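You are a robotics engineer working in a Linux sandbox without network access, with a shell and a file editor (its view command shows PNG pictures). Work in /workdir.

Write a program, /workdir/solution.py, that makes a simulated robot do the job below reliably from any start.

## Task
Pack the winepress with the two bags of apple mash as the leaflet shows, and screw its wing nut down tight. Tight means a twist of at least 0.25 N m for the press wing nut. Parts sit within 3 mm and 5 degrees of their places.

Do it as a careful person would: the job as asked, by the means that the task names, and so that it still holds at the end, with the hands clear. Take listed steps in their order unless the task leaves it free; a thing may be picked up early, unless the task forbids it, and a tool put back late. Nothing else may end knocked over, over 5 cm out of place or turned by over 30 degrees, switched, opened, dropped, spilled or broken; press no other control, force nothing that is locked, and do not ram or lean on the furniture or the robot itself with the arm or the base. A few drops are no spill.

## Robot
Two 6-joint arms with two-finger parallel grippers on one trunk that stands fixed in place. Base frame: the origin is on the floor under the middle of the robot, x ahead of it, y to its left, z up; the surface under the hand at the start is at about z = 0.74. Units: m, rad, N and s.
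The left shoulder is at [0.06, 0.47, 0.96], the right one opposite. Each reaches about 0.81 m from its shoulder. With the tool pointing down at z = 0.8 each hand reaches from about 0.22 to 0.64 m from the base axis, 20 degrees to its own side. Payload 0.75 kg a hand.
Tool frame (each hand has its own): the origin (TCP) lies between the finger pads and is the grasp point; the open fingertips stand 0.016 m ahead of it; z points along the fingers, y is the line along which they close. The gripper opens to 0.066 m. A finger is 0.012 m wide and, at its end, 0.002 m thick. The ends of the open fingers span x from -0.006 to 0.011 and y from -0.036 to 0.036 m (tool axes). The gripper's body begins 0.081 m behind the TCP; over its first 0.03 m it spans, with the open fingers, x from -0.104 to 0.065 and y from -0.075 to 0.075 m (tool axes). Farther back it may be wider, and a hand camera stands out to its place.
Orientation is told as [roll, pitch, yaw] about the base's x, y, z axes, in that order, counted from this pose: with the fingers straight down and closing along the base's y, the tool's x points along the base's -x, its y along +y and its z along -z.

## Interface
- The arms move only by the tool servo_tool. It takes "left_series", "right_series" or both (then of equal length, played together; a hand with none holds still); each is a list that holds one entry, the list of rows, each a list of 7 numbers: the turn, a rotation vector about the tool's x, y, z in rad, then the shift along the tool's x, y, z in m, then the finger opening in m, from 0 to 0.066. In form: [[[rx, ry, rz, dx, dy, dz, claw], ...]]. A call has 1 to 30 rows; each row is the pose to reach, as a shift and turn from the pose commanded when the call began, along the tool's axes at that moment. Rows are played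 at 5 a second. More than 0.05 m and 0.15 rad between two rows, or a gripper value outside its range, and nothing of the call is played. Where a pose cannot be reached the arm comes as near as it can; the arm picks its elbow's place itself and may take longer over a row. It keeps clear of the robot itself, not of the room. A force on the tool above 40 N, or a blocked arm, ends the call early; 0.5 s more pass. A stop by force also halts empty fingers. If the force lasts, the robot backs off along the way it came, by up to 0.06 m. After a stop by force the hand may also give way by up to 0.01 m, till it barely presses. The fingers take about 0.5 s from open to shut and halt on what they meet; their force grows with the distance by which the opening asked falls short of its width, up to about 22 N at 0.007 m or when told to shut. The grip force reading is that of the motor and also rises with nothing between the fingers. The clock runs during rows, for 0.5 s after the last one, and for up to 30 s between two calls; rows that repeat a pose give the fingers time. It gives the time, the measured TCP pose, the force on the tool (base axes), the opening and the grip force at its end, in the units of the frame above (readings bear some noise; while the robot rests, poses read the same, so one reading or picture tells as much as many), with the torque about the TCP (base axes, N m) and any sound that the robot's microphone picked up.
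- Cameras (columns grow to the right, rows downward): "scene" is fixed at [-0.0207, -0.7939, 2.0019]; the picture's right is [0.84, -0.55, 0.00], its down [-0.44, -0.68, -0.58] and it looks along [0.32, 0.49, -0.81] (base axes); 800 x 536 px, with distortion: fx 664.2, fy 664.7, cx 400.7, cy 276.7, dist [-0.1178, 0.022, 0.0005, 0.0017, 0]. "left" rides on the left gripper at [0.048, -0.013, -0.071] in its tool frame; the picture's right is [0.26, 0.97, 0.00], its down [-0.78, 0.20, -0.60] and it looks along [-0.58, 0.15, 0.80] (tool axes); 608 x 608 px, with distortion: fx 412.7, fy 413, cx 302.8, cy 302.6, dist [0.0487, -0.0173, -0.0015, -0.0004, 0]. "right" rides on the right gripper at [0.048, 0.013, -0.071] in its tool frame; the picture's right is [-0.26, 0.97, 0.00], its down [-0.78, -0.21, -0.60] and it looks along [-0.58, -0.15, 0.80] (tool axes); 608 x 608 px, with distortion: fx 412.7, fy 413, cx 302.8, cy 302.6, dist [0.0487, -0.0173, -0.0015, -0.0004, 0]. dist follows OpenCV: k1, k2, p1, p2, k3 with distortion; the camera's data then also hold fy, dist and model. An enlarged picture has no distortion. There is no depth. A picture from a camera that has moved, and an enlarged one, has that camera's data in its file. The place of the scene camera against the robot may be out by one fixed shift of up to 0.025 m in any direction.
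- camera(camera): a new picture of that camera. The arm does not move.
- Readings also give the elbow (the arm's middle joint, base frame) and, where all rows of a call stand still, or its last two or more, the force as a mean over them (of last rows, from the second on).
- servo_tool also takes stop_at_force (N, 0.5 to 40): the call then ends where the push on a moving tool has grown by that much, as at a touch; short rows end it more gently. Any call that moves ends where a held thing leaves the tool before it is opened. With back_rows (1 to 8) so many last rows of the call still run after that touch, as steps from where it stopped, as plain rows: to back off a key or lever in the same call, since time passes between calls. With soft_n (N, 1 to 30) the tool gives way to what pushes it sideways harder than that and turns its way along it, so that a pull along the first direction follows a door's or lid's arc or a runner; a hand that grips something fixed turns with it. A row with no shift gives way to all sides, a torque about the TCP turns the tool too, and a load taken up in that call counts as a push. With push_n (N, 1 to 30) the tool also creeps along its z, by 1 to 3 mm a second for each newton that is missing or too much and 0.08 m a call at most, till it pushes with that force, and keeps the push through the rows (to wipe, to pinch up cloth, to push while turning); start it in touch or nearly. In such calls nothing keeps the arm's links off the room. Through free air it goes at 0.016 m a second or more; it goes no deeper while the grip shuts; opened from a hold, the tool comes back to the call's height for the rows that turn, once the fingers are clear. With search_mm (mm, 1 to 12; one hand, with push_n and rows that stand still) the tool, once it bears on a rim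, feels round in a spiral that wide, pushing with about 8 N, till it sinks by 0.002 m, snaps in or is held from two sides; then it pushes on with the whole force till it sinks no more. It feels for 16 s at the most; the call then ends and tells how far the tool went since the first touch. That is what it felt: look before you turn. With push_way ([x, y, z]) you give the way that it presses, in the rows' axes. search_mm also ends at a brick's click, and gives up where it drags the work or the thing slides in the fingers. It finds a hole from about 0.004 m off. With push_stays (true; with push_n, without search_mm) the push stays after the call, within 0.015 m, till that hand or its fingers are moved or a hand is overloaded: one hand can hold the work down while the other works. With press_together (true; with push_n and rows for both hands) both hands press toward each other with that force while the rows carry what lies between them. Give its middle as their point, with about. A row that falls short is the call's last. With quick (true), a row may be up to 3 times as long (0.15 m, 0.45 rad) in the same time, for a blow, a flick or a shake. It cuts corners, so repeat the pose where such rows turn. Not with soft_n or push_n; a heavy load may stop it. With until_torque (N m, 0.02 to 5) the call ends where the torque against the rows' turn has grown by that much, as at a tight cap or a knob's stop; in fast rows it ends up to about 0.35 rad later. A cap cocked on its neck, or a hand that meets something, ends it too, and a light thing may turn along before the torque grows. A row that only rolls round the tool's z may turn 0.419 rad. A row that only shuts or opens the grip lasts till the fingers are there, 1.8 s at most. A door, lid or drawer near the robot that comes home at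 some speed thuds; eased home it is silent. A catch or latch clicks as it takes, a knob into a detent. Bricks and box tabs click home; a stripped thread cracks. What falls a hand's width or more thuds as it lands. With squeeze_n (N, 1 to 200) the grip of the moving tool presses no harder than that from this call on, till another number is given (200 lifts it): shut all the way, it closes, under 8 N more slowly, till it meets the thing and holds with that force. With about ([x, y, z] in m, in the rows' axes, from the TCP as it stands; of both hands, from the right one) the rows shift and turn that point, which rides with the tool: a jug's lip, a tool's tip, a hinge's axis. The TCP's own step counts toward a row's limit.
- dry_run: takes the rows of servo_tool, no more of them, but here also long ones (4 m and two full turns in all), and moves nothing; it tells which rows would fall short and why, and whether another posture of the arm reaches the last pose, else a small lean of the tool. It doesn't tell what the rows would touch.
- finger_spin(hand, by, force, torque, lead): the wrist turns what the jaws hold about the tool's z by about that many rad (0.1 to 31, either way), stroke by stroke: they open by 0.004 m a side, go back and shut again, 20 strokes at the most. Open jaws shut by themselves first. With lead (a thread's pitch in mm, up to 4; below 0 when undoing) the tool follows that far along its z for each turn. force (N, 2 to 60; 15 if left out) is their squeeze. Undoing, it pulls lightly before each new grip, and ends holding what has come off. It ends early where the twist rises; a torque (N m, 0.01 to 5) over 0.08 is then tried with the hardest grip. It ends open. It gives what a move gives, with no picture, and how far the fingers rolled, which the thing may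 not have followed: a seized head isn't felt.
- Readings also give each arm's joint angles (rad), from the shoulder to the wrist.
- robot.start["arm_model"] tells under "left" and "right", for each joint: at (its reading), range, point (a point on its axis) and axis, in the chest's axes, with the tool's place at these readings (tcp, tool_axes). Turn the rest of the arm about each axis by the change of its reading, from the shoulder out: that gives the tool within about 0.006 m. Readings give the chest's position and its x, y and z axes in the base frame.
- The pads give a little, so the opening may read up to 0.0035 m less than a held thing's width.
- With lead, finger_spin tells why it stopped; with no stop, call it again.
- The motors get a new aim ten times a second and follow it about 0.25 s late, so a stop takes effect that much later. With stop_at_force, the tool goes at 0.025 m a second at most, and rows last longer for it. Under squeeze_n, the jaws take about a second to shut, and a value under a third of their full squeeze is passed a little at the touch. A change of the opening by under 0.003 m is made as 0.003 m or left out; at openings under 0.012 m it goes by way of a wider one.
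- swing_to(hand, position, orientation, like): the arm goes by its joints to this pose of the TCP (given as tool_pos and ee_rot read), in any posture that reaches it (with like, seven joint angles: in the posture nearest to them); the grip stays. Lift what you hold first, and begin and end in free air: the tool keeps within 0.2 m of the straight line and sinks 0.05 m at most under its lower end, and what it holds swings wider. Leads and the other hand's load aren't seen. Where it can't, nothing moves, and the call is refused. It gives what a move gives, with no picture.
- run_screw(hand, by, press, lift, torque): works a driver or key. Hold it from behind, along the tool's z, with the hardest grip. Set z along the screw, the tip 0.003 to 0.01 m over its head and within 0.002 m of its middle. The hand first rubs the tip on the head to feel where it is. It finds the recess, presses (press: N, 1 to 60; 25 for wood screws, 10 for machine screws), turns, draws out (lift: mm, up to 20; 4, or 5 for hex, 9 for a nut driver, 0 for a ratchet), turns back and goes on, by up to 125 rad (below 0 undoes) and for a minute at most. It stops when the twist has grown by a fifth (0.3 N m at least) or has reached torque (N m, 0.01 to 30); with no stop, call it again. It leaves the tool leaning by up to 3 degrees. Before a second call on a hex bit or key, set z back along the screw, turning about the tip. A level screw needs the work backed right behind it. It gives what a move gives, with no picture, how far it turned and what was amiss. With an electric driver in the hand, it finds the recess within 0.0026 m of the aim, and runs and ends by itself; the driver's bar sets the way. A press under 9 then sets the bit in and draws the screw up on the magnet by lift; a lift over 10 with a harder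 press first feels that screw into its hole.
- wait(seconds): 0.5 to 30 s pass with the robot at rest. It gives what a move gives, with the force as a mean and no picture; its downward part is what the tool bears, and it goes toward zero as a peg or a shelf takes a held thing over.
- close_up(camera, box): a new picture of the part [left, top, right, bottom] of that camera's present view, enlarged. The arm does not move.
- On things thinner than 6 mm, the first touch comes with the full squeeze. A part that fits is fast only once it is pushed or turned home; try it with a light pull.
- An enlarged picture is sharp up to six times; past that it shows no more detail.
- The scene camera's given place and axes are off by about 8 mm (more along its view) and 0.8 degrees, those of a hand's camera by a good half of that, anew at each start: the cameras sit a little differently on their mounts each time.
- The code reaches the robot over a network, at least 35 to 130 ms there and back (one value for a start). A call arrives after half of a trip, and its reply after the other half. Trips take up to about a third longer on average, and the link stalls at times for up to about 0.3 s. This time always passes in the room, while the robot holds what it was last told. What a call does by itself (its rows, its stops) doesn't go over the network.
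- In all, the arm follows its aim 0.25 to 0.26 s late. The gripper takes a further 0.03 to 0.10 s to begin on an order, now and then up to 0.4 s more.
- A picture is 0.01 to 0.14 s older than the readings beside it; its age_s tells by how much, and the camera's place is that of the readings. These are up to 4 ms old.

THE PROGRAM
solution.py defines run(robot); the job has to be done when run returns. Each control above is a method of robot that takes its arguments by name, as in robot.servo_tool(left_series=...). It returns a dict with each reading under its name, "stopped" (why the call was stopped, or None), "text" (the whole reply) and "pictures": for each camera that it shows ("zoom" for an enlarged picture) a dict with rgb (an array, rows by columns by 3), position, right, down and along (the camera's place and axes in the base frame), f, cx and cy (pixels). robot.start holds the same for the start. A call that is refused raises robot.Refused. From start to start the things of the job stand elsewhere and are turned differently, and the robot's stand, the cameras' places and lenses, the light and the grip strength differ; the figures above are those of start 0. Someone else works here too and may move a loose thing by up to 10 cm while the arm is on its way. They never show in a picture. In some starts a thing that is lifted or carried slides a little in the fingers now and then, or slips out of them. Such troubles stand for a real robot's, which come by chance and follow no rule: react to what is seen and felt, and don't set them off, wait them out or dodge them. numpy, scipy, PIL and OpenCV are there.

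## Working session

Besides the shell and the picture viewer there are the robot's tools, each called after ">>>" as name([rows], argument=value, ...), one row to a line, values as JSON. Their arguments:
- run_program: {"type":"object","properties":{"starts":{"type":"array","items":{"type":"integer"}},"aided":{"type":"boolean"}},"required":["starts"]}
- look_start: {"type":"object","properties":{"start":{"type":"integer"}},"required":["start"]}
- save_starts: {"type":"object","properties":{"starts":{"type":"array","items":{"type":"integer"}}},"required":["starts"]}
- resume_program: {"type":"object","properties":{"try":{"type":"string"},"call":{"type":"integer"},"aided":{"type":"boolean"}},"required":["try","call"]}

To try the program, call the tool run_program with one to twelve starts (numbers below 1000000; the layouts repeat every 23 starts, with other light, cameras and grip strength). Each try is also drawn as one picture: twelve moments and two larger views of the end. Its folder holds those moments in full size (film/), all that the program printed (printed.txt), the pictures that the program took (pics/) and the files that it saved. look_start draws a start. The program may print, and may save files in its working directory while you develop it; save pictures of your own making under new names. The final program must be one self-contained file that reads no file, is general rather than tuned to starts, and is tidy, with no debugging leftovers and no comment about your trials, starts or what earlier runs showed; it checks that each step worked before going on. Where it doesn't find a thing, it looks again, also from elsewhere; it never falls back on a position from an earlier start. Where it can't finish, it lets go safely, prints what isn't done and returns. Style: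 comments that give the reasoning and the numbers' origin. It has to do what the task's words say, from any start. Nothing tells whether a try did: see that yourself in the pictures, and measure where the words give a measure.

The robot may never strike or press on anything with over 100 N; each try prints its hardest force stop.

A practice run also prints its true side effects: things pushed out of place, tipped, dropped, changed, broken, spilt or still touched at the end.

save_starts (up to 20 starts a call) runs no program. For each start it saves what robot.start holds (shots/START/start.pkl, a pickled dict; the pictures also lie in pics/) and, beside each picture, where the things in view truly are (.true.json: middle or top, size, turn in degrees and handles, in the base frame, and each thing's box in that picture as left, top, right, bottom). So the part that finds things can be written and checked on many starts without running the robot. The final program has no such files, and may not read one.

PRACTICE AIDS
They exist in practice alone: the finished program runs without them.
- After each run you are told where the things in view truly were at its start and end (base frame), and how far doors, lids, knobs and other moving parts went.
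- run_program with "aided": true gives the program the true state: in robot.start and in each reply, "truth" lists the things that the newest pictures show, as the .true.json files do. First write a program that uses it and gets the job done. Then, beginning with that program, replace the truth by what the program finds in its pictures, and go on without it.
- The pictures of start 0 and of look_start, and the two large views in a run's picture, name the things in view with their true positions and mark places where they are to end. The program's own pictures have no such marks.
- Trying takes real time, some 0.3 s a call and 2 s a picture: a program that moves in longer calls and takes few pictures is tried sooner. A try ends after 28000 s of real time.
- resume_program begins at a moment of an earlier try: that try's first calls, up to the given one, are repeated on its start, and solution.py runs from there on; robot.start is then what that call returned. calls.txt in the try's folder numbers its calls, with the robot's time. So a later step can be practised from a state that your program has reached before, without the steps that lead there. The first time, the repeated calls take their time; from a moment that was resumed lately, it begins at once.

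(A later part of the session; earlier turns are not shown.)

```bash
cd /workdir && grep -E "TROUBLE|SOUND|LOSE|PICK|MADE OUT|TOOK|STRAIGHT|SHOVE|SET DOWN|CHECKED|PUT" runs/044_start266/log.txt | cut -c1-150 | sed 's/ real [0-9]*//; s/TRUE ?//' | awk -F'[][ ]' '$2<608'; awk '/^\[871 /,/^\[925 /' runs/044_start266/log.txt | cut -c1-180
```

```text
[60 149] PICK bag right [0.36 0.01 0.77] site [30. 21. 50.] lean 28 
[148 234] PUT f87 bag True 415 0.97 <-0.6 0.0 0.0 | -0.0 -0.1 -0.3> 
[149 234] PICK bag right [0.5  0.1  0.77] site [ 30. -21.  56.] lean 36 
[197 297] PUT f105 bag True 380 0.94 <-0.1 0.0 0.0 | 0.0 -0.0 0.0> 
[207 322] PUT f109 bag True 175 0.98 <-0.6 -0.2 0.0 | -0.0 0.0 -0.0> 
[207 322] PUT f111 bag True 226 0.95 <-0.7 0.2 -0.0 | -0.0 -0.0 -0.2> 
[207 322] CHECKED
[208 322] PICK basket half right [ 0.67 -0.27  0.79] site [ 61. -12.  86.] lean 28 
[275 393] PUT f135 basket half True 1706 0.85 <0.7 -0.4 0.1 | 0.0 -0.0 -0.4> 
[276 393] PICK basket half left [0.64 0.06 0.78] site [37. 50. 86.] lean 52 
[360 505] PUT f166 basket half True 1706 0.87 <0.2 0.1 0.1 | -0.1 0.0 -0.4> 
[373 541] PUT f170 bag True 145 0.94 <-0.4 -0.2 0.0 | 0.0 0.0 0.1> 
[373 541] PUT f172 bag True 126 0.88 <-1.1 0.2 0.0 | 0.0 -0.0 -0.6> 
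[373 541] PUT f174 basket half True 976 0.84 <0.1 0.3 0.0 | -0.0 -0.1 -0.4> 
[373 541] PUT f176 basket half True 1176 0.81 <0.6 -0.3 0.1 | -0.0 -0.0 -0.3> 
[373 541] CHECKED
[374 541] PICK pin right [ 0.35 -0.2   0.77] site [ 0.  0. 13.] lean 10 
[426 604] PUT f199 pin True 212 0.90 <-0.2 -0.0 -0.0 | -0.0 0.0 1.0> 
[427 604] PICK pin right [ 0.36 -0.25  0.77] site [ 0.  0. 13.] lean 27 
[483 683] PUT f217 pin True 208 0.94 <-0.3 0.6 0.0 | -0.0 0.0 -0.4> 
[494 710] PUT f221 bag True 170 0.97 <-0.9 -0.2 0.0 | -0.0 0.0 0.2> 
[494 710] PUT f223 bag True 117 0.79 <-3.3 -2.6 0.0 | 0.0 -0.0 -4.1> 
[494 710] PUT f225 basket half True 830 0.84 <-0.6 0.1 -0.0 | 0.0 0.0 -0.3> 
[494 710] PUT f227 basket half True 1249 0.86 <-0.5 -0.4 0.0 | -0.0 -0.0 -0.2> 
[494 710] PUT f229 pin True 125 0.91 <-0.2 -0.2 -0.0 | 0.0 0.0 1.1> 
[494 710] PUT f231 pin True 96 0.81 <-0.0 0.1 0.0 | -0.0 -0.0 -0.6> 
[494 710] CHECKED
[495 710] PICK pin right [ 0.52 -0.17  0.88] site [ 0.  0. 12.] lean 60 
[519 765] LOSE pin [ 0.44 -0.25  0.75]
[519 765] SET DOWN True
[519 765] TOOK OFF pin
[534 786] MADE OUT f279 pin [ 0.44 -0.25  0.74] up [0.   1.   0.01] err ?
[534 786] PICK pin left [ 0.52 -0.02  0.88] site [ 0.  0. 12.] lean 60 
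[560 837] LOSE pin [0.52 0.07 0.75]
[560 837] SET DOWN True
[560 837] TOOK OFF pin
[572 857] MADE OUT f328 pin [0.52 0.07 0.74] up [-0.02  0.99  0.12] err ?
[572 857] PICK basket half right [ 0.55 -0.09  0.84] site [ 61. -12.  86.] lean 28 
[607 914] SET DOWN True
[607 914] TOOK OFF basket half
[871 1355] PICK pin right [ 0.44 -0.25  0.74] site [ 0.  5. 10.] lean 1 
[876 1374]   locate f539 pin 93 0.96 err ?
[878 1376]   locate f540 pin 198 0.96 err ?
[880 1378]   locate f541 pin 322 0.97 err ?
[883 1382]   load f542 True 0.94 slid <-0.3 0.5 0.1 | 0.2 0.4 -0.9> err ? f536 1054 0.87 fix [-0.  -0.6 -0.3] 0.15 w 19.5 F [ 0.   0.5 -2.5]
[886 1393]   load f543 True 0.98 slid <-0.4 0.2 0.2 | 0.3 0.3 -1.2> err ?  w 19.5 F [-2.1 -1.4  0.6]
[890 1400] LOSE pin [ 0.44 -0.25  0.75]
[890 1400] SET DOWN True
[890 1400] checkpoint 890
[903 1425] EXAMINE [ 0.44 -0.24  0.74] 3
[903 1425] MADE OUT f582 pin [ 0.44 -0.25  0.74] up [-0.01  1.    0.09] err ?
[903 1425] survey done; missing [] cpu 152
[903 1425] PICK pin right [ 0.44 -0.25  0.74] site [ 0.  5. 10.] lean 1 
[906 1434]   locate f583 pin 94 0.87 err ?
[909 1437]   locate f584 pin 213 0.88 err ?
[915 1443]   locate f585 pin 354 0.93 err ?
[918 1447]   load f586 True 0.95 slid <0.4 0.1 -0.3 | 1.6 -0.3 0.3> err ?  w 30.8 F [ 0.4  0.5 -1.7]
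[920 1453]   load f587 True 0.97 slid <0.2 0.3 -0.2 | 1.8 -0.1 0.3> err ?  w 30.8 F [-2.8 -1.2  1.2]
[924 1461] LOSE pin [ 0.44 -0.25  0.74]
[924 1461] SET DOWN True
[924 1461] checkpoint 924
[938 1486] EXAMINE [ 0.44 -0.24  0.74] 3
[938 1486] MADE OUT f626 pin [ 0.44 -0.25  0.74] up [0.01 1.   0.07] err ?
[938 1486] survey done; missing [] cpu 161
[938 1486] PICK pin right [ 0.44 -0.25  0.74] site [ 0.  5. 10.] lean 2 
[941 1496]   locate f627 pin 98 0.98 err ?
[947 1502]   locate f628 pin 219 0.98 err ?
[950 1505]   locate f629 pin 361 0.97 err ?
[953 1509]   load f630 True 0.93 slid <0.2 -0.3 -0.7 | 1.8 -1.0 -0.5> err ?  w 30.8 F [ 0.9  0.4 -2.7]
[955 1514]   load f631 True 0.97 slid <0.1 -0.5 -0.8 | 1.4 -0.9 -0.5> err ?  w 30.8 F [-1.6 -1.1  0.8]
[959 1522] LOSE pin [ 0.44 -0.25  0.74]
[959 1522] SET DOWN True
[959 1522] checkpoint 959
[972 1546] EXAMINE [ 0.44 -0.24  0.74] 3
[972 1546] MADE OUT f670 pin [ 0.44 -0.25  0.74] up [0.01 1.   0.07] err ?
[972 1546] survey done; missing [] cpu 171
[972 1546] PICK pin right [ 0.44 -0.25  0.74] site [ 0.  5. 10.] lean 2 
[974 1555]   locate f671 pin 93 0.96 err ?
[976 1557]   locate f672 pin 214 0.96 err ?
[979 1560]   locate f673 pin 353 0.97 err ?
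[982 1564]   load f674 True 0.93 slid <0.3 0.7 0.5 | 0.9 0.2 0.4> err ?  w 30.8 F [-0.1  1.1 -3.3]
[984 1568]   load f675 True 0.96 slid <0.3 0.6 0.4 | 0.9 0.2 0.3> err ?  w 30.8 F [-2.6 -1.9 -0.1]
[989 1576] LOSE pin [ 0.44 -0.25  0.75]
[989 1576] SET DOWN True
[989 1576] checkpoint 989
[1003 1601] EXAMINE [ 0.44 -0.24  0.74] 3
[1003 1601] MADE OUT f714 pin [ 0.44 -0.25  0.74] up [-0.   -1.    0.07] err ?
[1003 1601] survey done; missing [] cpu 181
[1003 1601] PICK pin right [ 0.44 -0.25  0.74] site [ 0. -5. 10.] lean 2 
[1006 1613]   locate f715 pin 93 0.94 err ?
[1008 1615]   locate f716 pin 213 0.93 err ?
[1011 1618]   locate f717 pin 355 0.95 err ?
[1014 1621]   load f718 True 0.96 slid <-0.3 -0.5 -0.1 | -1.7 0.5 0.1> err ?  w 30.8 F [-0.7  0.  -2.7]
[1016 1627]   load f719 True 0.97 slid <-0.3 -0.5 -0.0 | -1.6 0.5 0.1> err ?  w 30.8 F [-2.1 -0.7  0.9]
[1020 1633] LOSE pin [ 0.44 -0.25  0.74]
[1020 1633] SET DOWN True
[1020 1633] checkpoint 1020
[1033 1654] EXAMINE [ 0.44 -0.24  0.74] 3
[1033 1654] MADE OUT f758 pin [ 0.44 -0.25  0.74] up [-0.02 -1.    0.07] err ?
[1033 1654] survey done; missing [] cpu 191
[1033 1654] PICK pin right [ 0.44 -0.25  0.74] site [ 0. -5. 10.] lean 2 
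[1035 1664]   locate f759 pin 97 0.95 err ?
[1040 1669]   locate f760 pin 217 0.96 err ?
[1046 1675]   locate f761 pin 360 0.96 err ?
[1049 1679]   load f762 True 0.95 slid <0.0 0.5 -1.1 | -2.0 -0.2 -0.4> err ?  w 30.8 F [ 0.4 -0.2 -2.4]
[1054 1703]   load f763 True 0.97 slid <-0.1 0.8 -1.2 | -2.3 -0.5 -0.3> err ?  w 30.8 F [-3.1 -1.1  0.4]
[1058 1709] LOSE pin [ 0.44 -0.25  0.74]
[1058 1709] SET DOWN True
[1058 1709] checkpoint 1058
[1072 1740] EXAMINE [ 0.45 -0.25  0.74] 3
[1072 1740] MADE OUT f802 pin [ 0.44 -0.25  0.74] up [-0.02  1.    0.06] err ?
[1072 1740] survey done; missing [] cpu 201
[1072 1740] PICK pin right [ 0.44 -0.25  0.74] site [ 0.  5. 10.] lean 3 
[1074 1749]   locate f803 pin 109 0.95 err ?
[1080 1754]   locate f804 pin 255 0.94 err ?
[1082 1756]   locate f805 pin 439 0.96 err ?
[1085 1760]   load f806 True 0.97 slid <-0.7 0.1 1.9 | 0.1 1.3 -0.1> err ?  w 31.2 F [ 0.9 -0.1 -1.8]
[1087 1765]   load f807 True 0.96 slid <-0.7 0.0 2.0 | 0.1 1.7 0.2> err ?  w 31.2 F [0.4 0.  1. ]
[1091 1772] LOSE pin [ 0.44 -0.25  0.74]
[1091 1772] SET DOWN True
[1091 1772] checkpoint 1091
[1103 1793] EXAMINE [ 0.44 -0.26  0.74] 3
[1103 1793] MADE OUT f846 pin [ 0.44 -0.25  0.74] up [0.03 1.   0.05] err ?
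[1103 1793] survey done; missing [] cpu 208
[1103 1793] PICK pin right [ 0.44 -0.25  0.74] site [ 0.  5. 10.] lean 27 
[1105 1803]   locate f847 pin 92 0.93 err ?
[1110 1808]   locate f848 pin 199 0.95 err ?
[1114 1812]   locate f849 pin 319 0.95 err ?
[1117 1816]   load f850 True 0.97 slid <0.1 0.2 0.6 | 0.1 0.3 -0.2> err ?  w 30.8 F [ 0.5  0.3 -1.8]
[1122 1840]   watch True [-81. 123. 115.]
[1124 1840]   load f852 True 0.86 slid <0.1 0.8 1.2 | 1.4 0.9 -0.5> err ? f851 962 0.89 fix [ 0.   0.2 -0.3] 0.12 w 30.8 F [-1.4  0.   1.5]
[1127 1841]   load f854 True 0.87 slid <0.1 1.0 1.3 | 1.7 1.2 -0.6> err ? f853 958 0.90 fix [-0.3  0.6  0.3] 0.13 w 30.8 F [-2.8 -0.6  0.6]
[1127 1841]  guided <0.1 -0.1 1.6 | 0.4 0.7 -0.1> true ?
[1134 1847]   load f856 True 0.85 slid <0.1 0.7 1.2 | 0.9 0.8 -1.0> err ? f855 1039 0.90 fix [-0.2  0.4 -0.3] 0.09 w 30.8 F [ 0.9  0.3 -1.9]
[1141 1853]   load f858 True 0.84 slid <0.2 0.7 1.1 | 1.0 0.8 -1.1> err ? f857 1029 0.88 fix [-0.3  0.7  0.4] 0.08 w 30.8 F [ 3.5  0.6 -0.8]
[1144 1854]   load f860 True 0.88 slid <0.1 0.7 1.2 | 0.9 0.6 -1.1> err ? f859 1040 0.89 fix [-0.1  0.4  0. ] 0.04 w 30.8 F [-0.1  0.9 -2.1]
[1144 1854]  guided <-0.0 0.1 -0.2 | -0.0 -0.1 -0.1> true ?
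[1147 1856]   load f862 True 0.85 slid <0.1 0.7 1.1 | 0.9 0.7 -1.1> err ? f861 1043 0.89 fix [-0.   0.2 -0.2] 0.07 w 30.8 F [-2.  -1.   1.3]
[1157 1867]   load f864 True 0.91 slid <0.1 0.7 0.9 | 1.5 0.9 -0.7> err ? f863 1078 0.90 fix [-0.4  0.5 -0.3] 0.12 w 30.8 F [-3.6 -1.2  0.8]
[1157 1867]  pressed <-1.5 -0.6 0.5 | 0.6 0.5 0.1> true ?
[1164 1873]   load f866 True 0.87 slid <0.2 0.6 0.9 | 1.4 1.1 -0.5> err ? f865 1067 0.91 fix [0.1 0.5 0.3] 0.07 w 30.8 F [1.7 0.1 1. ]
[1164 1873]  centred <0.6 0.0 1.4 | 0.4 0.4 0.2> true ?
[1171 1878] PUT f870 pin True 247 0.91 <0.5 0.1 -0.0 | 0.0 0.0 0.2> TRUE ? real 1646
[1171 1878] checkpoint 1171
[1181 1904] EXAMINE [ 0.52 -0.09  0.87] 3
[1181 1904] PUT f874 bag True 151 0.92 <-0.5 -0.3 -0.0 | 0.0 0.0 0.2> TRUE ? real 1661
[1181 1904] PUT f876 pin True 110 0.87 <-0.2 -0.1 0.0 | 0.0 -0.0 0.8> TRUE ? real 1662
[1181 1904] PUT f878 basket half True 1171 0.82 <-0.3 0.1 0.0 | 0.0 -0.1 0.0> TRUE ? real 1663
[1181 1904] PUT f880 bag True 144 0.83 <-1.1 -0.1 0.0 | 0.0 -0.0 -0.6> TRUE ? real 1664
[1181 1904] PUT f882 basket half True 891 0.83 <-0.6 0.4 -0.0 | 0.0 -0.0 0.2> TRUE ? real 1665
[1181 1904] PUT f884 pin True 123 0.85 <0.6 0.0 -0.0 | -0.0 0.0 0.6> TRUE ? real 1665
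[1181 1904] CHECKED
[1181 1904] checkpoint 1181
[1182 1904] PICK board left [0.38 0.26 0.75] site [ 28. -22.  24.] lean 44 
[1185 1916]   locate f885 board 181 0.94 err ?
[1191 1922]   locate f886 board 375 0.91 err ?
[1197 1928]   locate f887 board 589 0.92 err ?
[1200 1931]   load f888 True 0.90 slid <-0.3 -0.1 0.4 | 0.3 0.1 0.3> err ? f868 1015 0.91 fix [-0.2  0.5 -0.4] 0.08 w 17.2 F [ 2.  -0.5 -4.3]
[1201 1935] STOPPED servo_tool stopped in row 7 (left hand): the held thing left the tool; the commanded pose is now the measured one
[1201 1935] TROUBLE f888 the left arm was stopped: stopped in row 7 (left hand): the held thing left the tool; the commanded pose is now the measured one
[1204 1938] LOSE board [0.42 0.19 0.79]
[1218 1962] EXAMINE [0.42 0.22 0.75] 3
[1218 1962] MADE OUT f919 board [0.41 0.22 0.75] up [0. 0. 1.] err ?
[1218 1962] survey done; missing [] cpu 228
[1218 1962] checkpoint 1218
[1219 1962] PICK board left [0.41 0.22 0.75] site [ 28. -22.  24.] lean 44 
[1223 1977]   locate f920 board 178 0.93 err ?
[1228 1981]   locate f921 board 378 0.90 err ?
[1231 1984]   locate f922 board 591 0.90 err ?
[1234 1988]   load f923 True 0.92 slid <-0.2 -0.4 -0.2 | -0.4 -0.2 0.2> err ?  w 17.2 F [ 2.2 -1.1 -2.6]
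[1240 2008]   watch True [-119.  -96.   80.]
[1242 2008]   load f925 True 0.95 slid <-0.3 -0.7 -1.1 | -3.1 -0.1 0.2> err ? f924 498 0.90 fix [-0.4  0.3 -0.5] 0.13 w 17.2 F [ 2.2 -3.1 -0.9]
[1245 2010]   load f927 True 0.93 slid <-0.3 -0.8 -0.9 | -3.1 0.0 0.2> err ? f926 553 0.89 fix [-0.4  0.2 -0.9] 0.08 w 17.2 F [ 4.  -4.3 -0.8]
[1245 2010]  guided <-1.0 -0.8 -1.3 | -0.2 0.1 0.1> true ?
[1252 2016]   load f929 True 0.94 slid <-0.3 -0.7 -1.0 | -3.0 -0.1 0.2> err ? f928 507 0.87 fix [-0.9 -0.1 -1.2] 0.20 w 17.2 F [-0.3 -1.1 -0.5]
[1259 2021]   load f931 True 0.94 slid <-0.3 -0.8 -0.9 | -3.0 -0.1 0.1> err ? f930 532 0.90 fix [-0.7  0.1 -1. ] 0.12 w 17.2 F [-0.4  1.   0.3]
[1266 2026]   load f933 True 0.93 slid <-0.2 -0.8 -1.1 | -3.0 -0.3 0.3> err ? f932 525 0.87 fix [-1.1 -0.  -1. ] 0.04 w 17.2 F [-1.4  2.   0.4]
[1266 2026]  guided <0.1 -0.1 -2.3 | -0.1 -0.2 0.0> true ?
[1273 2032]   load f935 True 0.94 slid <-0.2 -0.7 -0.9 | -3.0 -0.3 0.1> err ? f934 525 0.88 fix [-0.5  0.3 -1.5] 0.17 w 17.2 F [ 3.6 -4.  -2. ]
[1280 2038]   load f937 True 0.92 slid <-0.2 -0.7 -0.9 | -2.9 -0.3 0.1> err ? f936 520 0.88 fix [-0.1  0.5 -1.1] 0.22 w 17.2 F [ 1.3 -1.  -1.7]
[1287 2043]   load f939 True 0.92 slid <-0.2 -0.6 -1.3 | -2.8 -0.4 0.1> err ? f938 499 0.87 fix [-0.9  0.  -2.1] 0.15 w 17.2 F [ 0.  -1.1  1.4]
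[1287 2043]  guided <2.3 0.2 -0.3 | -0.0 -0.5 -0.2> true ?
[1290 2045]   load f941 True 0.92 slid <-0.3 -0.7 -0.9 | -3.0 -0.1 0.0> err ? f940 601 0.87 fix [-1.2 -0.2 -1.6] 0.11 w 17.2 F [ 5.  -5.  -0.8]
[1290 2045]  pressed <-2.6 -0.4 0.5 | 0.1 0.3 0.3> true ?
[1297 2050]   load f943 True 0.93 slid <-0.3 -0.8 -0.8 | -3.1 -0.2 0.0> err ? f942 541 0.89 fix [-0.6  0.2 -1.1] 0.19 w 17.2 F [ 5.8 -4.7 -1.2]
[1304 2055]   load f945 True 0.94 slid <-0.3 -0.7 -0.9 | -3.1 -0.1 -0.0> err ? f944 526 0.89 fix [-0.5 -0.1 -0.8] 0.18 w 17.2 F [ 4.2 -3.1 -1. ]
[1311 2061]   load f947 True 0.92 slid <-0.3 -0.7 -1.0 | -3.1 -0.2 0.0> err ? f946 540 0.87 fix [-0.6  0.4 -1.7] 0.19 w 17.2 F [0.5 1.  0. ]
[1318 2066]   load f949 True 0.92 slid <-0.2 -0.7 -1.0 | -3.1 -0.2 0.1> err ? f948 544 0.88 fix [-0.9  0.3 -1.6] 0.17 w 17.2 F [-1.7  1.2 -0.6]
[1318 2066]  centred <0.5 0.7 3.4 | 0.4 0.8 0.0> true ?
[1325 2072] PUT f953 board True 665 0.95 <0.1 0.7 0.3 | 0.0 -0.1 -0.1> TRUE ? real 1807
[1325 2072] checkpoint 1325
[1326 2072] PICK board left [0.57 0.22 0.75] site [28.  0. 25.] lean 10 
[1330 2086]   locate f954 board 194 0.96 err ?
[1336 2092]   locate f955 board 422 0.97 err ?
[1338 2094]   locate f956 board 693 0.97 err ?
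[1341 2097]   load f957 True 0.97 slid <0.4 0.8 0.5 | 0.2 -0.0 -0.0> err ? f951 693 0.87 fix [-0.1 -0.  -0.6] 0.18 w 17.2 F [ 2.7 -1.2 -3.3]
[1344 2104]   load f958 True 0.94 slid <0.4 0.9 0.8 | -0.4 0.1 0.3> err ?  w 17.2 F [-2.3  3.7 -0.4]
[1352 2113]   locate f959 board 200 0.95 err ?
[1352 2113] SET DOWN True
[1352 2113] checkpoint 1352
[1353 2113] PICK board right [0.44 0.05 0.76] site [ 28. -12.  24.] lean 28 
[1356 2123]   locate f960 board 182 0.97 err ?
[1358 2125]   locate f961 board 385 0.96 err ?
[1360 2127]   locate f962 board 625 0.96 err ?
[1363 2130]   load f963 True 0.93 slid <-0.3 0.7 -0.1 | 0.3 -0.3 0.1> err ?  w 17.2 F [ 0.3 -0.1 -3.4]
[1372 2177]   watch True [-118.  152.   81.]
[1374 2177]   load f965 True 0.94 slid <-0.4 0.7 -0.0 | -0.1 -0.4 0.2> err ? f964 599 0.80 fix [ 0.1 -0.2 -0.5] 0.09 w 17.2 F [-0.6 -0.1 -0.5]
[1378 2180]   load f967 True 0.93 slid <-0.4 0.6 0.1 | -0.1 -0.3 0.1> err ? f966 587 0.82 fix [ 0.2 -0.2 -0. ] 0.09 w 17.2 F [ 6.7  2.8 -0.6]
[1378 2180]  guided <0.5 -0.7 1.5 | 0.1 -0.2 -0.3> true ?
[1385 2186]   load f969 True 0.95 slid <-0.3 0.6 0.2 | -0.1 -0.6 0.2> err ? f968 722 0.89 fix [-0.  -0.2 -0.3] 0.06 w 17.2 F [ 3.7  2.7 -1.2]
[1385 2186]  guided <-0.0 0.6 -0.8 | 0.1 -0.0 -0.2> true ?
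[1392 2192]   load f971 True 0.90 slid <-0.4 0.7 0.3 | -0.2 -0.4 0.1> err ? f970 778 0.87 fix [-0.2  0.4 -0.2] 0.05 w 17.2 F [-0.4 -0.1  0.8]
[1398 2196]   load f973 True 0.92 slid <-0.4 0.6 0.2 | -0.1 -0.5 0.1> err ? f972 764 0.88 fix [ 0.1 -0.1 -0. ] 0.04 w 17.2 F [ 5.5  2.7 -1.7]
[1398 2196]  guided <0.6 -0.6 0.7 | 0.2 0.0 0.0> true ?
[1402 2199]   load f975 True 0.93 slid <-0.3 0.7 0.2 | 0.0 -0.5 0.1> err ? f974 761 0.84 fix [ 0.   0.  -0.1] 0.04 w 17.2 F [-1.7 -2.8  6.2]
[1402 2199]  pressed <1.2 -0.6 0.2 | 0.2 -0.1 -0.2> true ?
< truncated lines 217-287 >
...-0.4 0.0 0.3> true ?
[1578 2481]  centred <0.2 0.1 1.0 | -0.4 0.0 0.3> true ?
[1585 2487] PUT f1065 block True 343 0.88 <0.6 0.3 -0.1 | 0.0 0.0 0.3> TRUE ? real 2134
[1585 2487] checkpoint 1585
[1586 2487] PICK block right [ 0.4  -0.5   0.75] site [14.  0. 14.] lean 28 
[1590 2498]   locate f1066 block 78 1.00 err ?
[1592 2500]   locate f1067 block 183 1.00 err ?
[1594 2502]   locate f1068 block 321 1.00 err ?
[1597 2505]   load f1069 True 0.96 slid <-0.2 -0.3 0.0 | 0.0 -0.4 0.0> err ? f1063 635 0.87 fix [-0.5  0.1 -1. ] 0.10 w 23.0 F [ 1.9 -0.2 -2.3]
[1602 2524]   watch True [-19. 174.  14.]
[1604 2524]   load f1071 True 0.92 slid <0.0 -0.3 0.1 | 0.1 0.1 -0.0> err ? f1070 576 0.88 fix [0.3 0.2 0.2] 0.10 w 23.0 F [-1.4 -0.5 -0.4]
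[1611 2530]   load f1073 True 0.94 slid <0.1 -0.3 -0.2 | 0.6 0.0 -0.0> err ? f1072 599 0.86 fix [-0.7  0.3  0.2] 0.09 w 23.0 F [-1.3 -0.1 -0.6]
[1611 2530]  guided <1.6 -0.1 -1.1 | 0.5 -0.3 -0.1> true ?
[1618 2536]   load f1075 True 0.94 slid <0.0 -0.1 0.0 | 0.6 -0.5 0.3> err ? f1074 650 0.86 fix [-0.6  0.5 -0.4] 0.09 w 23.0 F [-0.9 -1.7  0.2]
[1624 2540]   load f1077 True 0.91 slid <-0.3 -0.0 0.6 | 0.6 -1.1 0.3> err ? f1076 653 0.85 fix [-0.  -0.2  0.2] 0.04 w 23.0 F [ 3.5  2.5 -1.1]
[1631 2546]   load f1079 True 0.93 slid <-0.5 0.1 0.8 | 0.8 -1.7 0.7> err ? f1078 644 0.85 fix [-0.3  0.2 -0.5] 0.08 w 23.0 F [-3.8 -1.6 -1.6]
[1631 2546]  guided <-0.5 -0.9 0.7 | -0.1 -0.8 1.0> true ?
[1635 2548]   load f1081 True 0.89 slid <-0.5 0.1 0.8 | 0.9 -1.4 0.6> err ? f1080 650 0.84 fix [-0.1 -0.2 -0.2] 0.07 w 23.0 F [-4.5 -3.   1. ]
[1635 2548]  pressed <0.1 -0.2 1.8 | 0.4 0.5 -0.0> true ?
[1635 2548]  centred <0.1 -0.2 1.8 | 0.4 0.5 -0.0> true ?
[1642 2555] PUT f1085 block True 253 0.92 <0.6 -0.4 0.0 | 0.0 0.0 -0.7> TRUE ? real 2187
[1642 2555] checkpoint 1642
[1653 2581] EXAMINE [ 0.52 -0.09  0.87] 3
[1653 2581] PUT f1089 block True 289 0.94 <0.4 0.4 0.0 | 0.0 0.0 0.4> TRUE ? real 2202
[1653 2581] PUT f1091 block True 243 0.93 <0.3 -0.5 -0.1 | 0.0 0.0 -0.7> TRUE ? real 2204
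[1653 2581] PUT f1093 pin True 102 0.84 <-1.4 0.1 -0.0 | -0.0 -0.0 0.6> TRUE ? real 2205
[1653 2581] PUT f1095 basket half True 866 0.87 <1.6 -0.1 0.0 | -0.0 -0.0 -0.1> TRUE ? real 2206
[1653 2581] PUT f1097 basket half True 531 0.88 <-0.7 0.3 -0.0 | 0.0 0.0 0.1> TRUE ? real 2207
[1653 2581] PUT f1099 pin True 145 0.80 <1.1 -0.1 -0.0 | -0.0 0.0 0.9> TRUE ? real 2209
[1653 2581] PUT f1101 board True 199 0.79 <0.1 0.6 0.0 | 0.0 -0.0 -0.4> TRUE ? real 2210
[1653 2581] CHECKED
[1653 2581] checkpoint 1653
[1654 2581] PICK wing nut right [ 0.55 -0.23  0.76] site [ 0.  0. 22.] lean 36 
[1657 2600]   locate f1102 wing nut 242 0.97 err ?
[1663 2606]   locate f1103 wing nut 490 0.97 err ?
[1665 2608]   locate f1104 wing nut 719 0.98 err ?
[1669 2612]   load f1105 True 0.98 slid <0.2 0.3 -0.8 | 0.1 0.8 -0.0> err ? f1083 717 0.85 fix [ 0.  -0.1 -0.5] 0.13 w 30.4 F [ 2.3  0.9 -9.1]
[1673 2627]   watch True [-74. 171.  37.]
[1675 2627]   load f1107 True 0.93 slid <0.1 0.3 -0.8 | -0.0 2.0 -0.1> err ? f1106 359 0.92 fix [-0.5  0.3  0.2] 0.07 w 30.4 F [-3.6 -2.4 -4.7]
[1679 2630]   load f1109 True 0.93 slid <0.1 0.3 -0.8 | -0.0 2.0 -0.1> err ? f1108 383 0.91 fix [-0.   0.  -0.5] 0.14 w 30.4 F [-5.1 -1.6 -5.1]
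[1679 2630]  guided <-0.5 -0.4 -0.4 | 0.2 0.1 -0.3> true ?
[1686 2636]   load f1111 True 0.94 slid <0.1 0.3 -0.8 | 0.0 2.0 -0.1> err ? f1110 426 0.94 fix [-0.5  0.3  0.2] 0.13 w 30.4 F [-4.2 -2.2 -4.4]
[1686 2636]  guided <0.1 -0.6 0.7 | 0.2 -0.2 -0.4> true ?
[1691 2640]   load f1113 True 0.94 slid <0.1 0.3 -0.9 | -0.1 2.2 -0.1> err ? f1112 473 0.93 fix [-0.5  0.1 -0.6] 0.12 w 30.4 F [ 0.4 -1.4  3.2]
[1691 2640]  pressed <-0.2 -0.2 0.3 | -0.1 0.1 -0.2> true ?
[1702 2655] PUT f1117 wing nut True 848 0.97 <0.0 0.0 0.0 | -0.0 -0.0 0.4> TRUE ? real 2266
[1702 2655] checkpoint 1702
[1708 2670] NUT f1129 right lean 24 434 0.95 z 216.6 yaw 45 []
[1712 2678]   crank 40 F 0.0: angle 159 went 34.0 twist 0.10 [ 1.2 -2.1 -0.3]
[1713 2681]   crank 40 F 0.0: angle 120 went 39.0 twist -0.01 [ 1.5 -0.3  0. ]
[1714 2683]   crank 40 F 0.0: angle 79 went 40.8 twist 0.14 [-2.6 -2.2 -1.1]
[1715 2684]   crank 40 F 0.0: angle 55 went 24.6 twist 0.19 [-4.2 -4.3 -0.6]
[1721 2696]   crank 40 F 0.0: angle 202 went 37.0 twist 0.11 [5.  3.7 1.3]
[1722 2698]   crank 40 F 0.0: angle 168 went 34.5 twist 0.01 [3.2 1.3 0.1]
[1723 2701]   crank 40 F 0.0: angle 133 went 35.2 twist 0.16 [-2.5 -3.6 -1.4]
[1724 2702]   crank 40 F 0.0: angle 94 went 39.0 twist 0.14 [-2.3 -2.4 -0.3]
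[1725 2705]   crank 40 F 0.0: angle 56 went 37.5 twist 0.19 [-4.1 -3.3 -1. ]
[1731 2716]   crank 40 F 0.0: angle 203 went 37.5 twist 0.10 [4.8 4.1 1.8]
[1732 2718]   crank 40 F 0.0: angle 168 went 35.2 twist 0.03 [4.5 1.7 1.7]
[1733 2721]   crank 40 F 0.0: angle 133 went 35.0 twist 0.15 [-2.7 -3.2 -1.2]
[1734 2723]   crank 40 F 0.0: angle 95 went 38.0 twist 0.22 [-3.3 -4.  -1.8]
[1735 2725]   crank 40 F 0.0: angle 57 went 38.2 twist 0.18 [-3.7 -4.9 -0.1]
[1741 2737]   crank 40 F 0.0: angle 199 went 41.2 twist 0.10 [4.9 3.4 1.5]
[1742 2740]   crank 40 F 0.0: angle 165 went 33.2 twist -0.03 [3.3 2.3 1.3]
[1743 2742]   crank 40 F 0.0: angle 128 went 37.7 twist 0.15 [-2.1 -3.3 -0.5]
[1744 2744]   crank 40 F 0.0: angle 90 went 38.0 twist 0.25 [-3.5 -5.1 -2. ]
[1745 2746]   crank 40 F 0.0: angle 56 went 34.0 twist 0.20 [-4.3 -4.1  0. ]
[1751 2758]   crank 40 F 0.0: angle 201 went 38.0 twist 0.10 [5.2 4.5 2.4]
[1752 2760]   crank 40 F 0.0: angle 168 went 33.2 twist -0.02 [4.2 2.8 0.6]
[1753 2762]   crank 40 F 0.0: angle 133 went 34.8 twist 0.21 [-2.5 -4.7 -0.2]
[1754 2764]   crank 40 F 0.0: angle 96 went 37.2 twist 0.17 [-2.3 -3.5 -0.9]
[1755 2766]   crank 40 F 0.0: angle 57 went 38.8 twist 0.24 [-5.3 -3.8 -1.3]
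[1761 2778]   crank 40 F 0.0: angle 202 went 38.0 twist 0.08 [3.8 3.  2. ]
[1762 2780]   crank 40 F 0.0: angle 167 went 35.0 twist -0.04 [3.4 2.8 1.7]
[1763 2782]   crank 40 F 0.0: angle 131 went 36.0 twist 0.16 [-2.7 -3.4 -0.6]
[1764 2784]   crank 40 F 0.0: angle 92 went 39.0 twist 0.12 [-2.  -2.1 -0.3]
[1765 2786]   crank 40 F 0.0: angle 56 went 36.3 twist 0.19 [-4.2 -3.9 -1.3]
[1771 2798]   crank 40 F 0.0: angle 200 went 39.2 twist 0.09 [4.7 4.2 1.1]
[1772 2800]   crank 40 F 0.0: angle 167 went 33.5 twist 0.01 [2.9 1.3 1.6]
[1773 2802]   crank 40 F 0.0: angle 130 went 37.0 twist 0.16 [-2.2 -3.4  0.3]
[1774 2804]   crank 40 F 0.0: angle 92 went 37.7 twist 0.26 [-3.5 -5.4 -0.5]
[1775 2806]   crank 40 F 0.0: angle 57 went 35.0 twist 0.21 [-4.3 -5.  -1.2]
[1781 2818]   crank 40 F 0.0: angle 204 went 38.0 twist 0.08 [4.  3.9 2. ]
[1782 2820]   crank 40 F 0.0: angle 168 went 36.0 twist -0.01 [3.6 2.1 2.2]
[1783 2823]   crank 40 F 0.0: angle 131 went 36.5 twist 0.17 [-2.3 -3.7 -0.6]
[1784 2825]   crank 40 F 0.0: angle 91 went 40.8 twist 0.16 [-2.9 -2.5 -0.9]
[1785 2827]   crank 40 F 0.0: angle 54 went 36.5 twist 0.23 [-5.1 -3.7 -1.1]
[1791 2839]   crank 40 F 0.0: angle 201 went 36.8 twist 0.13 [5.  2.9 2.4]
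[1792 2841]   crank 40 F 0.0: angle 168 went 33.2 twist 0.00 [4.4 2.3 1.6]
[1793 2843]   crank 40 F 0.0: angle 135 went 33.5 twist 0.19 [-3.6 -4.2 -0.3]
[1794 2845]   crank 40 F 0.0: angle 96 went 38.8 twist 0.18 [-3.4 -2.8 -0.3]
[1795 2847]   crank 40 F 0.0: angle 57 went 39.0 twist 0.20 [-4.2 -4.1 -0.5]
[1801 2859]   crank 40 F 0.0: angle 202 went 38.5 twist 0.14 [5.1 2.6 1.3]
[1802 2861]   crank 40 F 0.0: angle 168 went 34.0 twist 0.04 [4.  1.2 1.1]
[1803 2863]   crank 40 F 0.0: angle 132 went 36.0 twist 0.12 [-1.7 -2.7 -0.3]
[1804 2864]   crank 6 F 0.0: angle 130 went 2.0 twist -0.13 [3.  2.7 0.8]
[1805 2866]   crank 6 F 1.5: angle 126 went 4.5 twist 0.19 [-2.6 -4.   0.5]
[1806 2867]   crank 6 F 1.5: angle 120 went 5.7 twist 0.16 [-2.7 -3.2 -0.4]
[1807 2868]   crank 6 F 1.5: angle 114 went 6.3 twist 0.16 [-2.6 -3.  -0.5]
[1808 2869]   crank 6 F 0.0: angle 110 went 4.0 twist 0.18 [-2.8 -3.3 -1.5]
[1809 2870]   crank 6 F 0.0: angle 105 went 4.5 twist 0.18 [-2.6 -3.4 -0.5]
[1810 2871]   crank 6 F 0.0: angle 102 went 3.5 twist 0.15 [-2.1 -2.9 -0.8]
[1811 2872]   crank 6 F 1.5: angle 97 went 5.3 twist 0.22 [-3.7 -3.7 -0.8]
[1812 2873]   crank 6 F 1.5: angle 92 went 4.3 twist 0.27 [-3.9 -5.2 -1.2]
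[1813 2874]   crank 6 F 1.5: angle 88 went 4.0 twist 0.25 [-3.9 -4.8 -0.8]
[1814 2875]   crank 6 F 1.5: angle 84 went 4.7 twist 0.22 [-3.5 -4.2 -0.3]
[1815 2876]   crank 6 F 1.5: angle 76 went 7.8 twist 0.18 [-3.1 -3.5 -0.7]
[1816 2878]   crank 6 F 0.0: angle 71 went 5.0 twist 0.22 [-4.1 -4.1  0.2]
[1817 2879]   crank 6 F 0.0: angle 65 went 5.7 twist 0.22 [-4.3 -4.4 -0.9]
[1818 2880]   crank 6 F 0.0: angle 60 went 5.5 twist 0.19 [-3.8 -4.9 -1.2]
[1824 2890]   crank 6 F 0.0: angle 237 went 6.3 twist 0.20 [4.3 3.3 1.1]
[1825 2892]   crank 6 F 0.0: angle 230 went 6.7 twist 0.24 [5.8 3.5 1.6]
[1826 2893]   crank 6 F 0.0: angle 223 went 7.3 twist 0.21 [5.6 4.5 1.1]
[1827 2894]   crank 6 F 0.0: angle 216 went 7.0 twist 0.14 [4.6 4.8 0.6]
[1828 2895]   crank 6 F 0.0: angle 209 went 6.2 twist 0.16 [5.2 3.2 1.5]
[1829 2896]   crank 6 F 0.0: angle 205 went 4.5 twist 0.11 [4.3 3.  2.1]
[1830 2898]   crank 6 F 0.0: angle 201 went 4.2 twist 0.14 [5.3 2.7 1.1]
[1831 2899]   crank 6 F 0.0: angle 196 went 4.5 twist 0.07 [3.7 2.6 2. ]
[1832 2900]   crank 6 F 0.0: angle 193 went 3.0 twist 0.10 [4.8 2.6 0. ]
[1833 2901]   crank 6 F 1.5: angle 185 went 8.0 twist 0.04 [3.7 2.5 1.2]
[1834 2902]   crank 6 F 0.0: angle 179 went 6.5 twist 0.03 [3.9 2.3 0.8]
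[1835 2904]   crank 6 F 0.0: angle 176 went 2.8 twist 0.05 [5.  2.2 0.9]
[1836 2905]   crank 6 F 1.5: angle 168 went 8.0 twist 0.06 [ 1.5 -0.7  4.6]
[1837 2906]   crank 6 F 0.0: angle 164 went 4.0 twist -0.02 [4.9 2.7 1.3]
[1838 2907]   crank 6 F 0.0: angle 162 went 2.0 twist 0.12 [-2.5 -4.2  2.2]
[1839 2908]   crank 6 F 1.5: angle 153 went 9.3 twist 0.09 [-3.2 -2.9  0.5]
[1840 2909]   crank 6 F 0.0: angle 151 went 2.0 twist 0.11 [-2.9 -3.3  0. ]
[1841 2910]   crank 6 F 1.5: angle 142 went 8.7 twist 0.09 [ 1.2 -2.2  0.3]
[1842 2911]   crank 6 F 0.0: angle 137 went 4.8 twist 0.17 [-2.5 -3.9  0.3]
[1843 2912]   crank 6 F 0.0: angle 134 went 3.3 twist 0.14 [-2.  -3.1  0.4]
[1844 2914]   crank 6 F 1.5: angle 125 went 9.3 twist 0.12 [-2.3 -2.3 -0.5]
[1845 2915]   crank 6 F 0.0: angle 120 went 4.8 twist 0.18 [-2.7 -3.7  0.3]
[1846 2916]   crank 6 F 0.0: angle 117 went 2.8 twist 0.13 [-1.6 -2.8  0.1]
[1847 2917]   crank 6 F 1.5: angle 110 went 6.8 twist 0.22 [-3.5 -4.   0.2]
[1848 2918]   crank 6 F 0.0: angle 105 went 5.7 twist 0.19 [-3.6 -3.  -0.4]
[1849 2919]   crank 6 F 0.0: angle 100 went 4.7 twist 0.20 [-3.  -3.8 -1. ]
[1850 2921]   crank 6 F 0.0: angle 96 went 4.3 twist 0.21 [-2.2 -4.8 -0.7]
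[1851 2922]   crank 6 F 0.0: angle 89 went 6.3 twist 0.17 [-2.  -3.9 -0.9]
[1852 2923]   crank 6 F 0.0: angle 84 went 5.3 twist 0.17 [-2.5 -3.3 -0.8]
[1853 2924]   crank 6 F 0.0: angle 81 went 3.5 twist 0.21 [-4.1 -3.1 -1. ]
[1854 2925]   crank 6 F 1.5: angle 75 went 5.5 twist 0.21 [-4.4 -2.3 -1.7]
[1855 2926]   crank 6 F 1.5: angle 68 went 6.8 twist 0.20 [-4.2 -2.7 -1.4]
[1856 2928]   crank 6 F 0.0: angle 63 went 5.7 twist 0.21 [-4.2 -4.2 -0.6]
[1862 2938]   crank 6 F 0.0: angle 239 went 7.3 twist 0.24 [5.  4.2 0.8]
[1863 2939]   crank 6 F 0.0: angle 233 went 6.0 twist 0.21 [4.7 4.  1. ]
[1864 2940]   crank 6 F 0.0: angle 227 went 6.2 twist 0.19 [4.7 3.6 1.1]
[1865 2942]   crank 6 F 0.0: angle 221 went 6.2 twist 0.19 [5.2 4.  1.9]
[1866 2943]   crank 6 F 0.0: angle 215 went 6.2 twist 0.21 [6.1 3.4 0.7]
[1867 2944]   crank 6 F 0.0: angle 209 went 5.3 twist 0.15 [4.8 2.7 1.1]
[1868 2945]   crank 6 F 0.0: angle 207 went 2.3 twist 0.12 [4.2 2.5 1.6]
[1869 2946]   crank 6 F 1.5: angle 200 went 7.3 twist 0.11 [4.4 2.3 2.7]
[1870 2948]   crank 6 F 0.0: angle 196 went 4.0 twist 0.06 [4.  3.6 1.9]
[1871 2948]   crank 6 F 0.0: angle 194 went 2.3 twist 0.10 [5.2 3.2 1.5]
[1872 2950]   crank 6 F 1.5: angle 185 went 8.5 twist 0.04 [4.3 2.9 1.6]
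[1873 2951]   crank 6 F 0.0: angle 182 went 3.3 twist 0.03 [4.  2.6 1.2]
[1874 2952]   crank 6 F 1.5: angle 174 went 8.0 twist -0.00 [2.1 1.5 0.2]
[1875 2953]   crank 6 F 0.0: angle 172 went 2.2 twist 0.02 [4.4 2.2 0.8]
[1876 2954]   crank 6 F 1.5: angle 165 went 6.7 twist 0.09 [ 0.8 -1.9  1.5]
[1877 2956]   crank 6 F 0.0: angle 162 went 2.5 twist 0.08 [-3.4 -3.5 -0.2]
[1878 2957]   crank 6 F 1.5: angle 156 went 6.2 twist 0.13 [-3.1 -4.2 -0.2]
[1879 2958]   crank 6 F 0.0: angle 154 went 2.2 twist 0.02 [1.6 0.  2.8]
[1880 2959]   crank 6 F 1.5: angle 145 went 8.5 twist 0.14 [-3.  -3.7 -1.1]
[1881 2960]   crank 6 F 0.0: angle 142 went 3.5 twist 0.14 [-3.1 -3.4 -0.3]
[1882 2961]   crank 6 F 0.0: angle 138 went 3.5 twist 0.18 [-2.3 -4.2  1.7]
[1883 2962]   crank 6 F 0.0: angle 134 went 4.0 twist 0.15 [-2.7 -3.3 -0.2]
[1884 2963]   crank 6 F 0.0: angle 129 went 5.5 twist 0.19 [-3.8 -3.8 -2.1]
[1885 2964]   crank 6 F 0.0: angle 126 went 3.3 twist 0.20 [-3.8 -4.  -1.2]
[1886 2965]   crank 6 F 1.5: angle 116 went 10.0 twist 0.21 [-3.  -4.1 -1.5]
[1887 2966]   crank 6 F 0.0: angle 111 went 4.5 twist 0.23 [-3.5 -4.2  0.1]
[1888 2968]   crank 6 F 0.0: angle 106 went 5.3 twist 0.17 [-3.  -3.  -0.3]
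[1889 2969]   crank 6 F 0.0: angle 100 went 5.5 twist 0.20 [-3.1 -3.7 -1.2]
[1890 2970]   crank 6 F 0.0: angle 96 went 4.7 twist 0.24 [-3.5 -4.5 -0.4]
[1891 2971]   crank 6 F 0.0: angle 91 went 5.0 twist 0.14 [-1.9 -2.8 -0.5]
[1892 2972]   crank 6 F 0.0: angle 86 went 4.5 twist 0.25 [-3.8 -4.7 -0.4]
[1893 2974]   crank 6 F 0.0: angle 83 went 3.0 twist 0.22 [-3.7 -3.8 -0.2]
[1894 2975]   crank 6 F 1.5: angle 75 went 8.0 twist 0.32 [-5.9 -5.1 -2. ]
[1895 2976]   crank 6 F 0.0: angle 71 went 3.7 twist 0.33 [-5.7 -6.8  0.2]
[1896 2977]   crank 6 F 0.0: angle 68 went 3.5 twist 0.38 [-7.1 -7.7  0. ]
[1897 2978]   crank 6 F 1.5: angle 65 went 3.0 twist 0.45 [-8.8 -8.5  0.1]
[1903 2989]   crank 6 F 3.0: angle 243 went 6.3 twist 0.33 [ 7.1  4.2 -0.8]
[1904 2990]   crank 6 F 1.5: angle 239 went 4.5 twist 0.44 [9.7 5.9 0.3]
[1905 2991]   crank 6 F 1.5: angle 236 went 2.7 twist 0.55 [12.4  6.4  1.5]
[1906 2992]   crank 6 F 3.0: angle 234 went 2.0 twist 0.67 [15.4  8.9  0.7]
[1912 2999] NUT f1141 right lean 24 495 0.92 z 206.0 yaw 89 []
[1912 2999] checkpoint 1912
[1922 3032] EXAMINE [ 0.52 -0.09  0.87] 3
[1922 3032] PUT f1145 block True 226 0.94 <0.1 0.3 -0.1 | 0.0 0.0 0.1> TRUE ? real 2473
[1922 3032] PUT f1147 block True 136 0.93 <1.0 -0.5 -0.0 | -0.0 0.0 -1.7> TRUE ? real 2474
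[1922 3032] PUT f1149 pin True 64 0.84 <-1.5 -0.1 0.0 | -0.0 -0.0 0.4> TRUE ? real 2474
[1922 3032] PUT f1151 basket half True 970 0.84 <1.6 -0.1 0.0 | 0.0 -0.0 -0.0> TRUE ? real 2475
[1922 3032] PUT f1153 basket half True 357 0.84 <-0.5 0.4 0.0 | -0.0 -0.0 0.2> TRUE ? real 2476
[1922 3032] PUT f1155 pin True 113 0.83 <0.9 -0.2 -0.0 | -0.0 0.0 0.7> TRUE ? real 2477
[1922 3032] PUT f1157 board True 182 0.88 <0.0 0.5 0.0 | 0.0 -0.0 -0.3> TRUE ? real 2478
[1922 3032] CHECKED
[1922 3032] checkpoint 1922
[1923 3032] checkpoint 1923
[1928 3051] done real 2486 cpu 334
```

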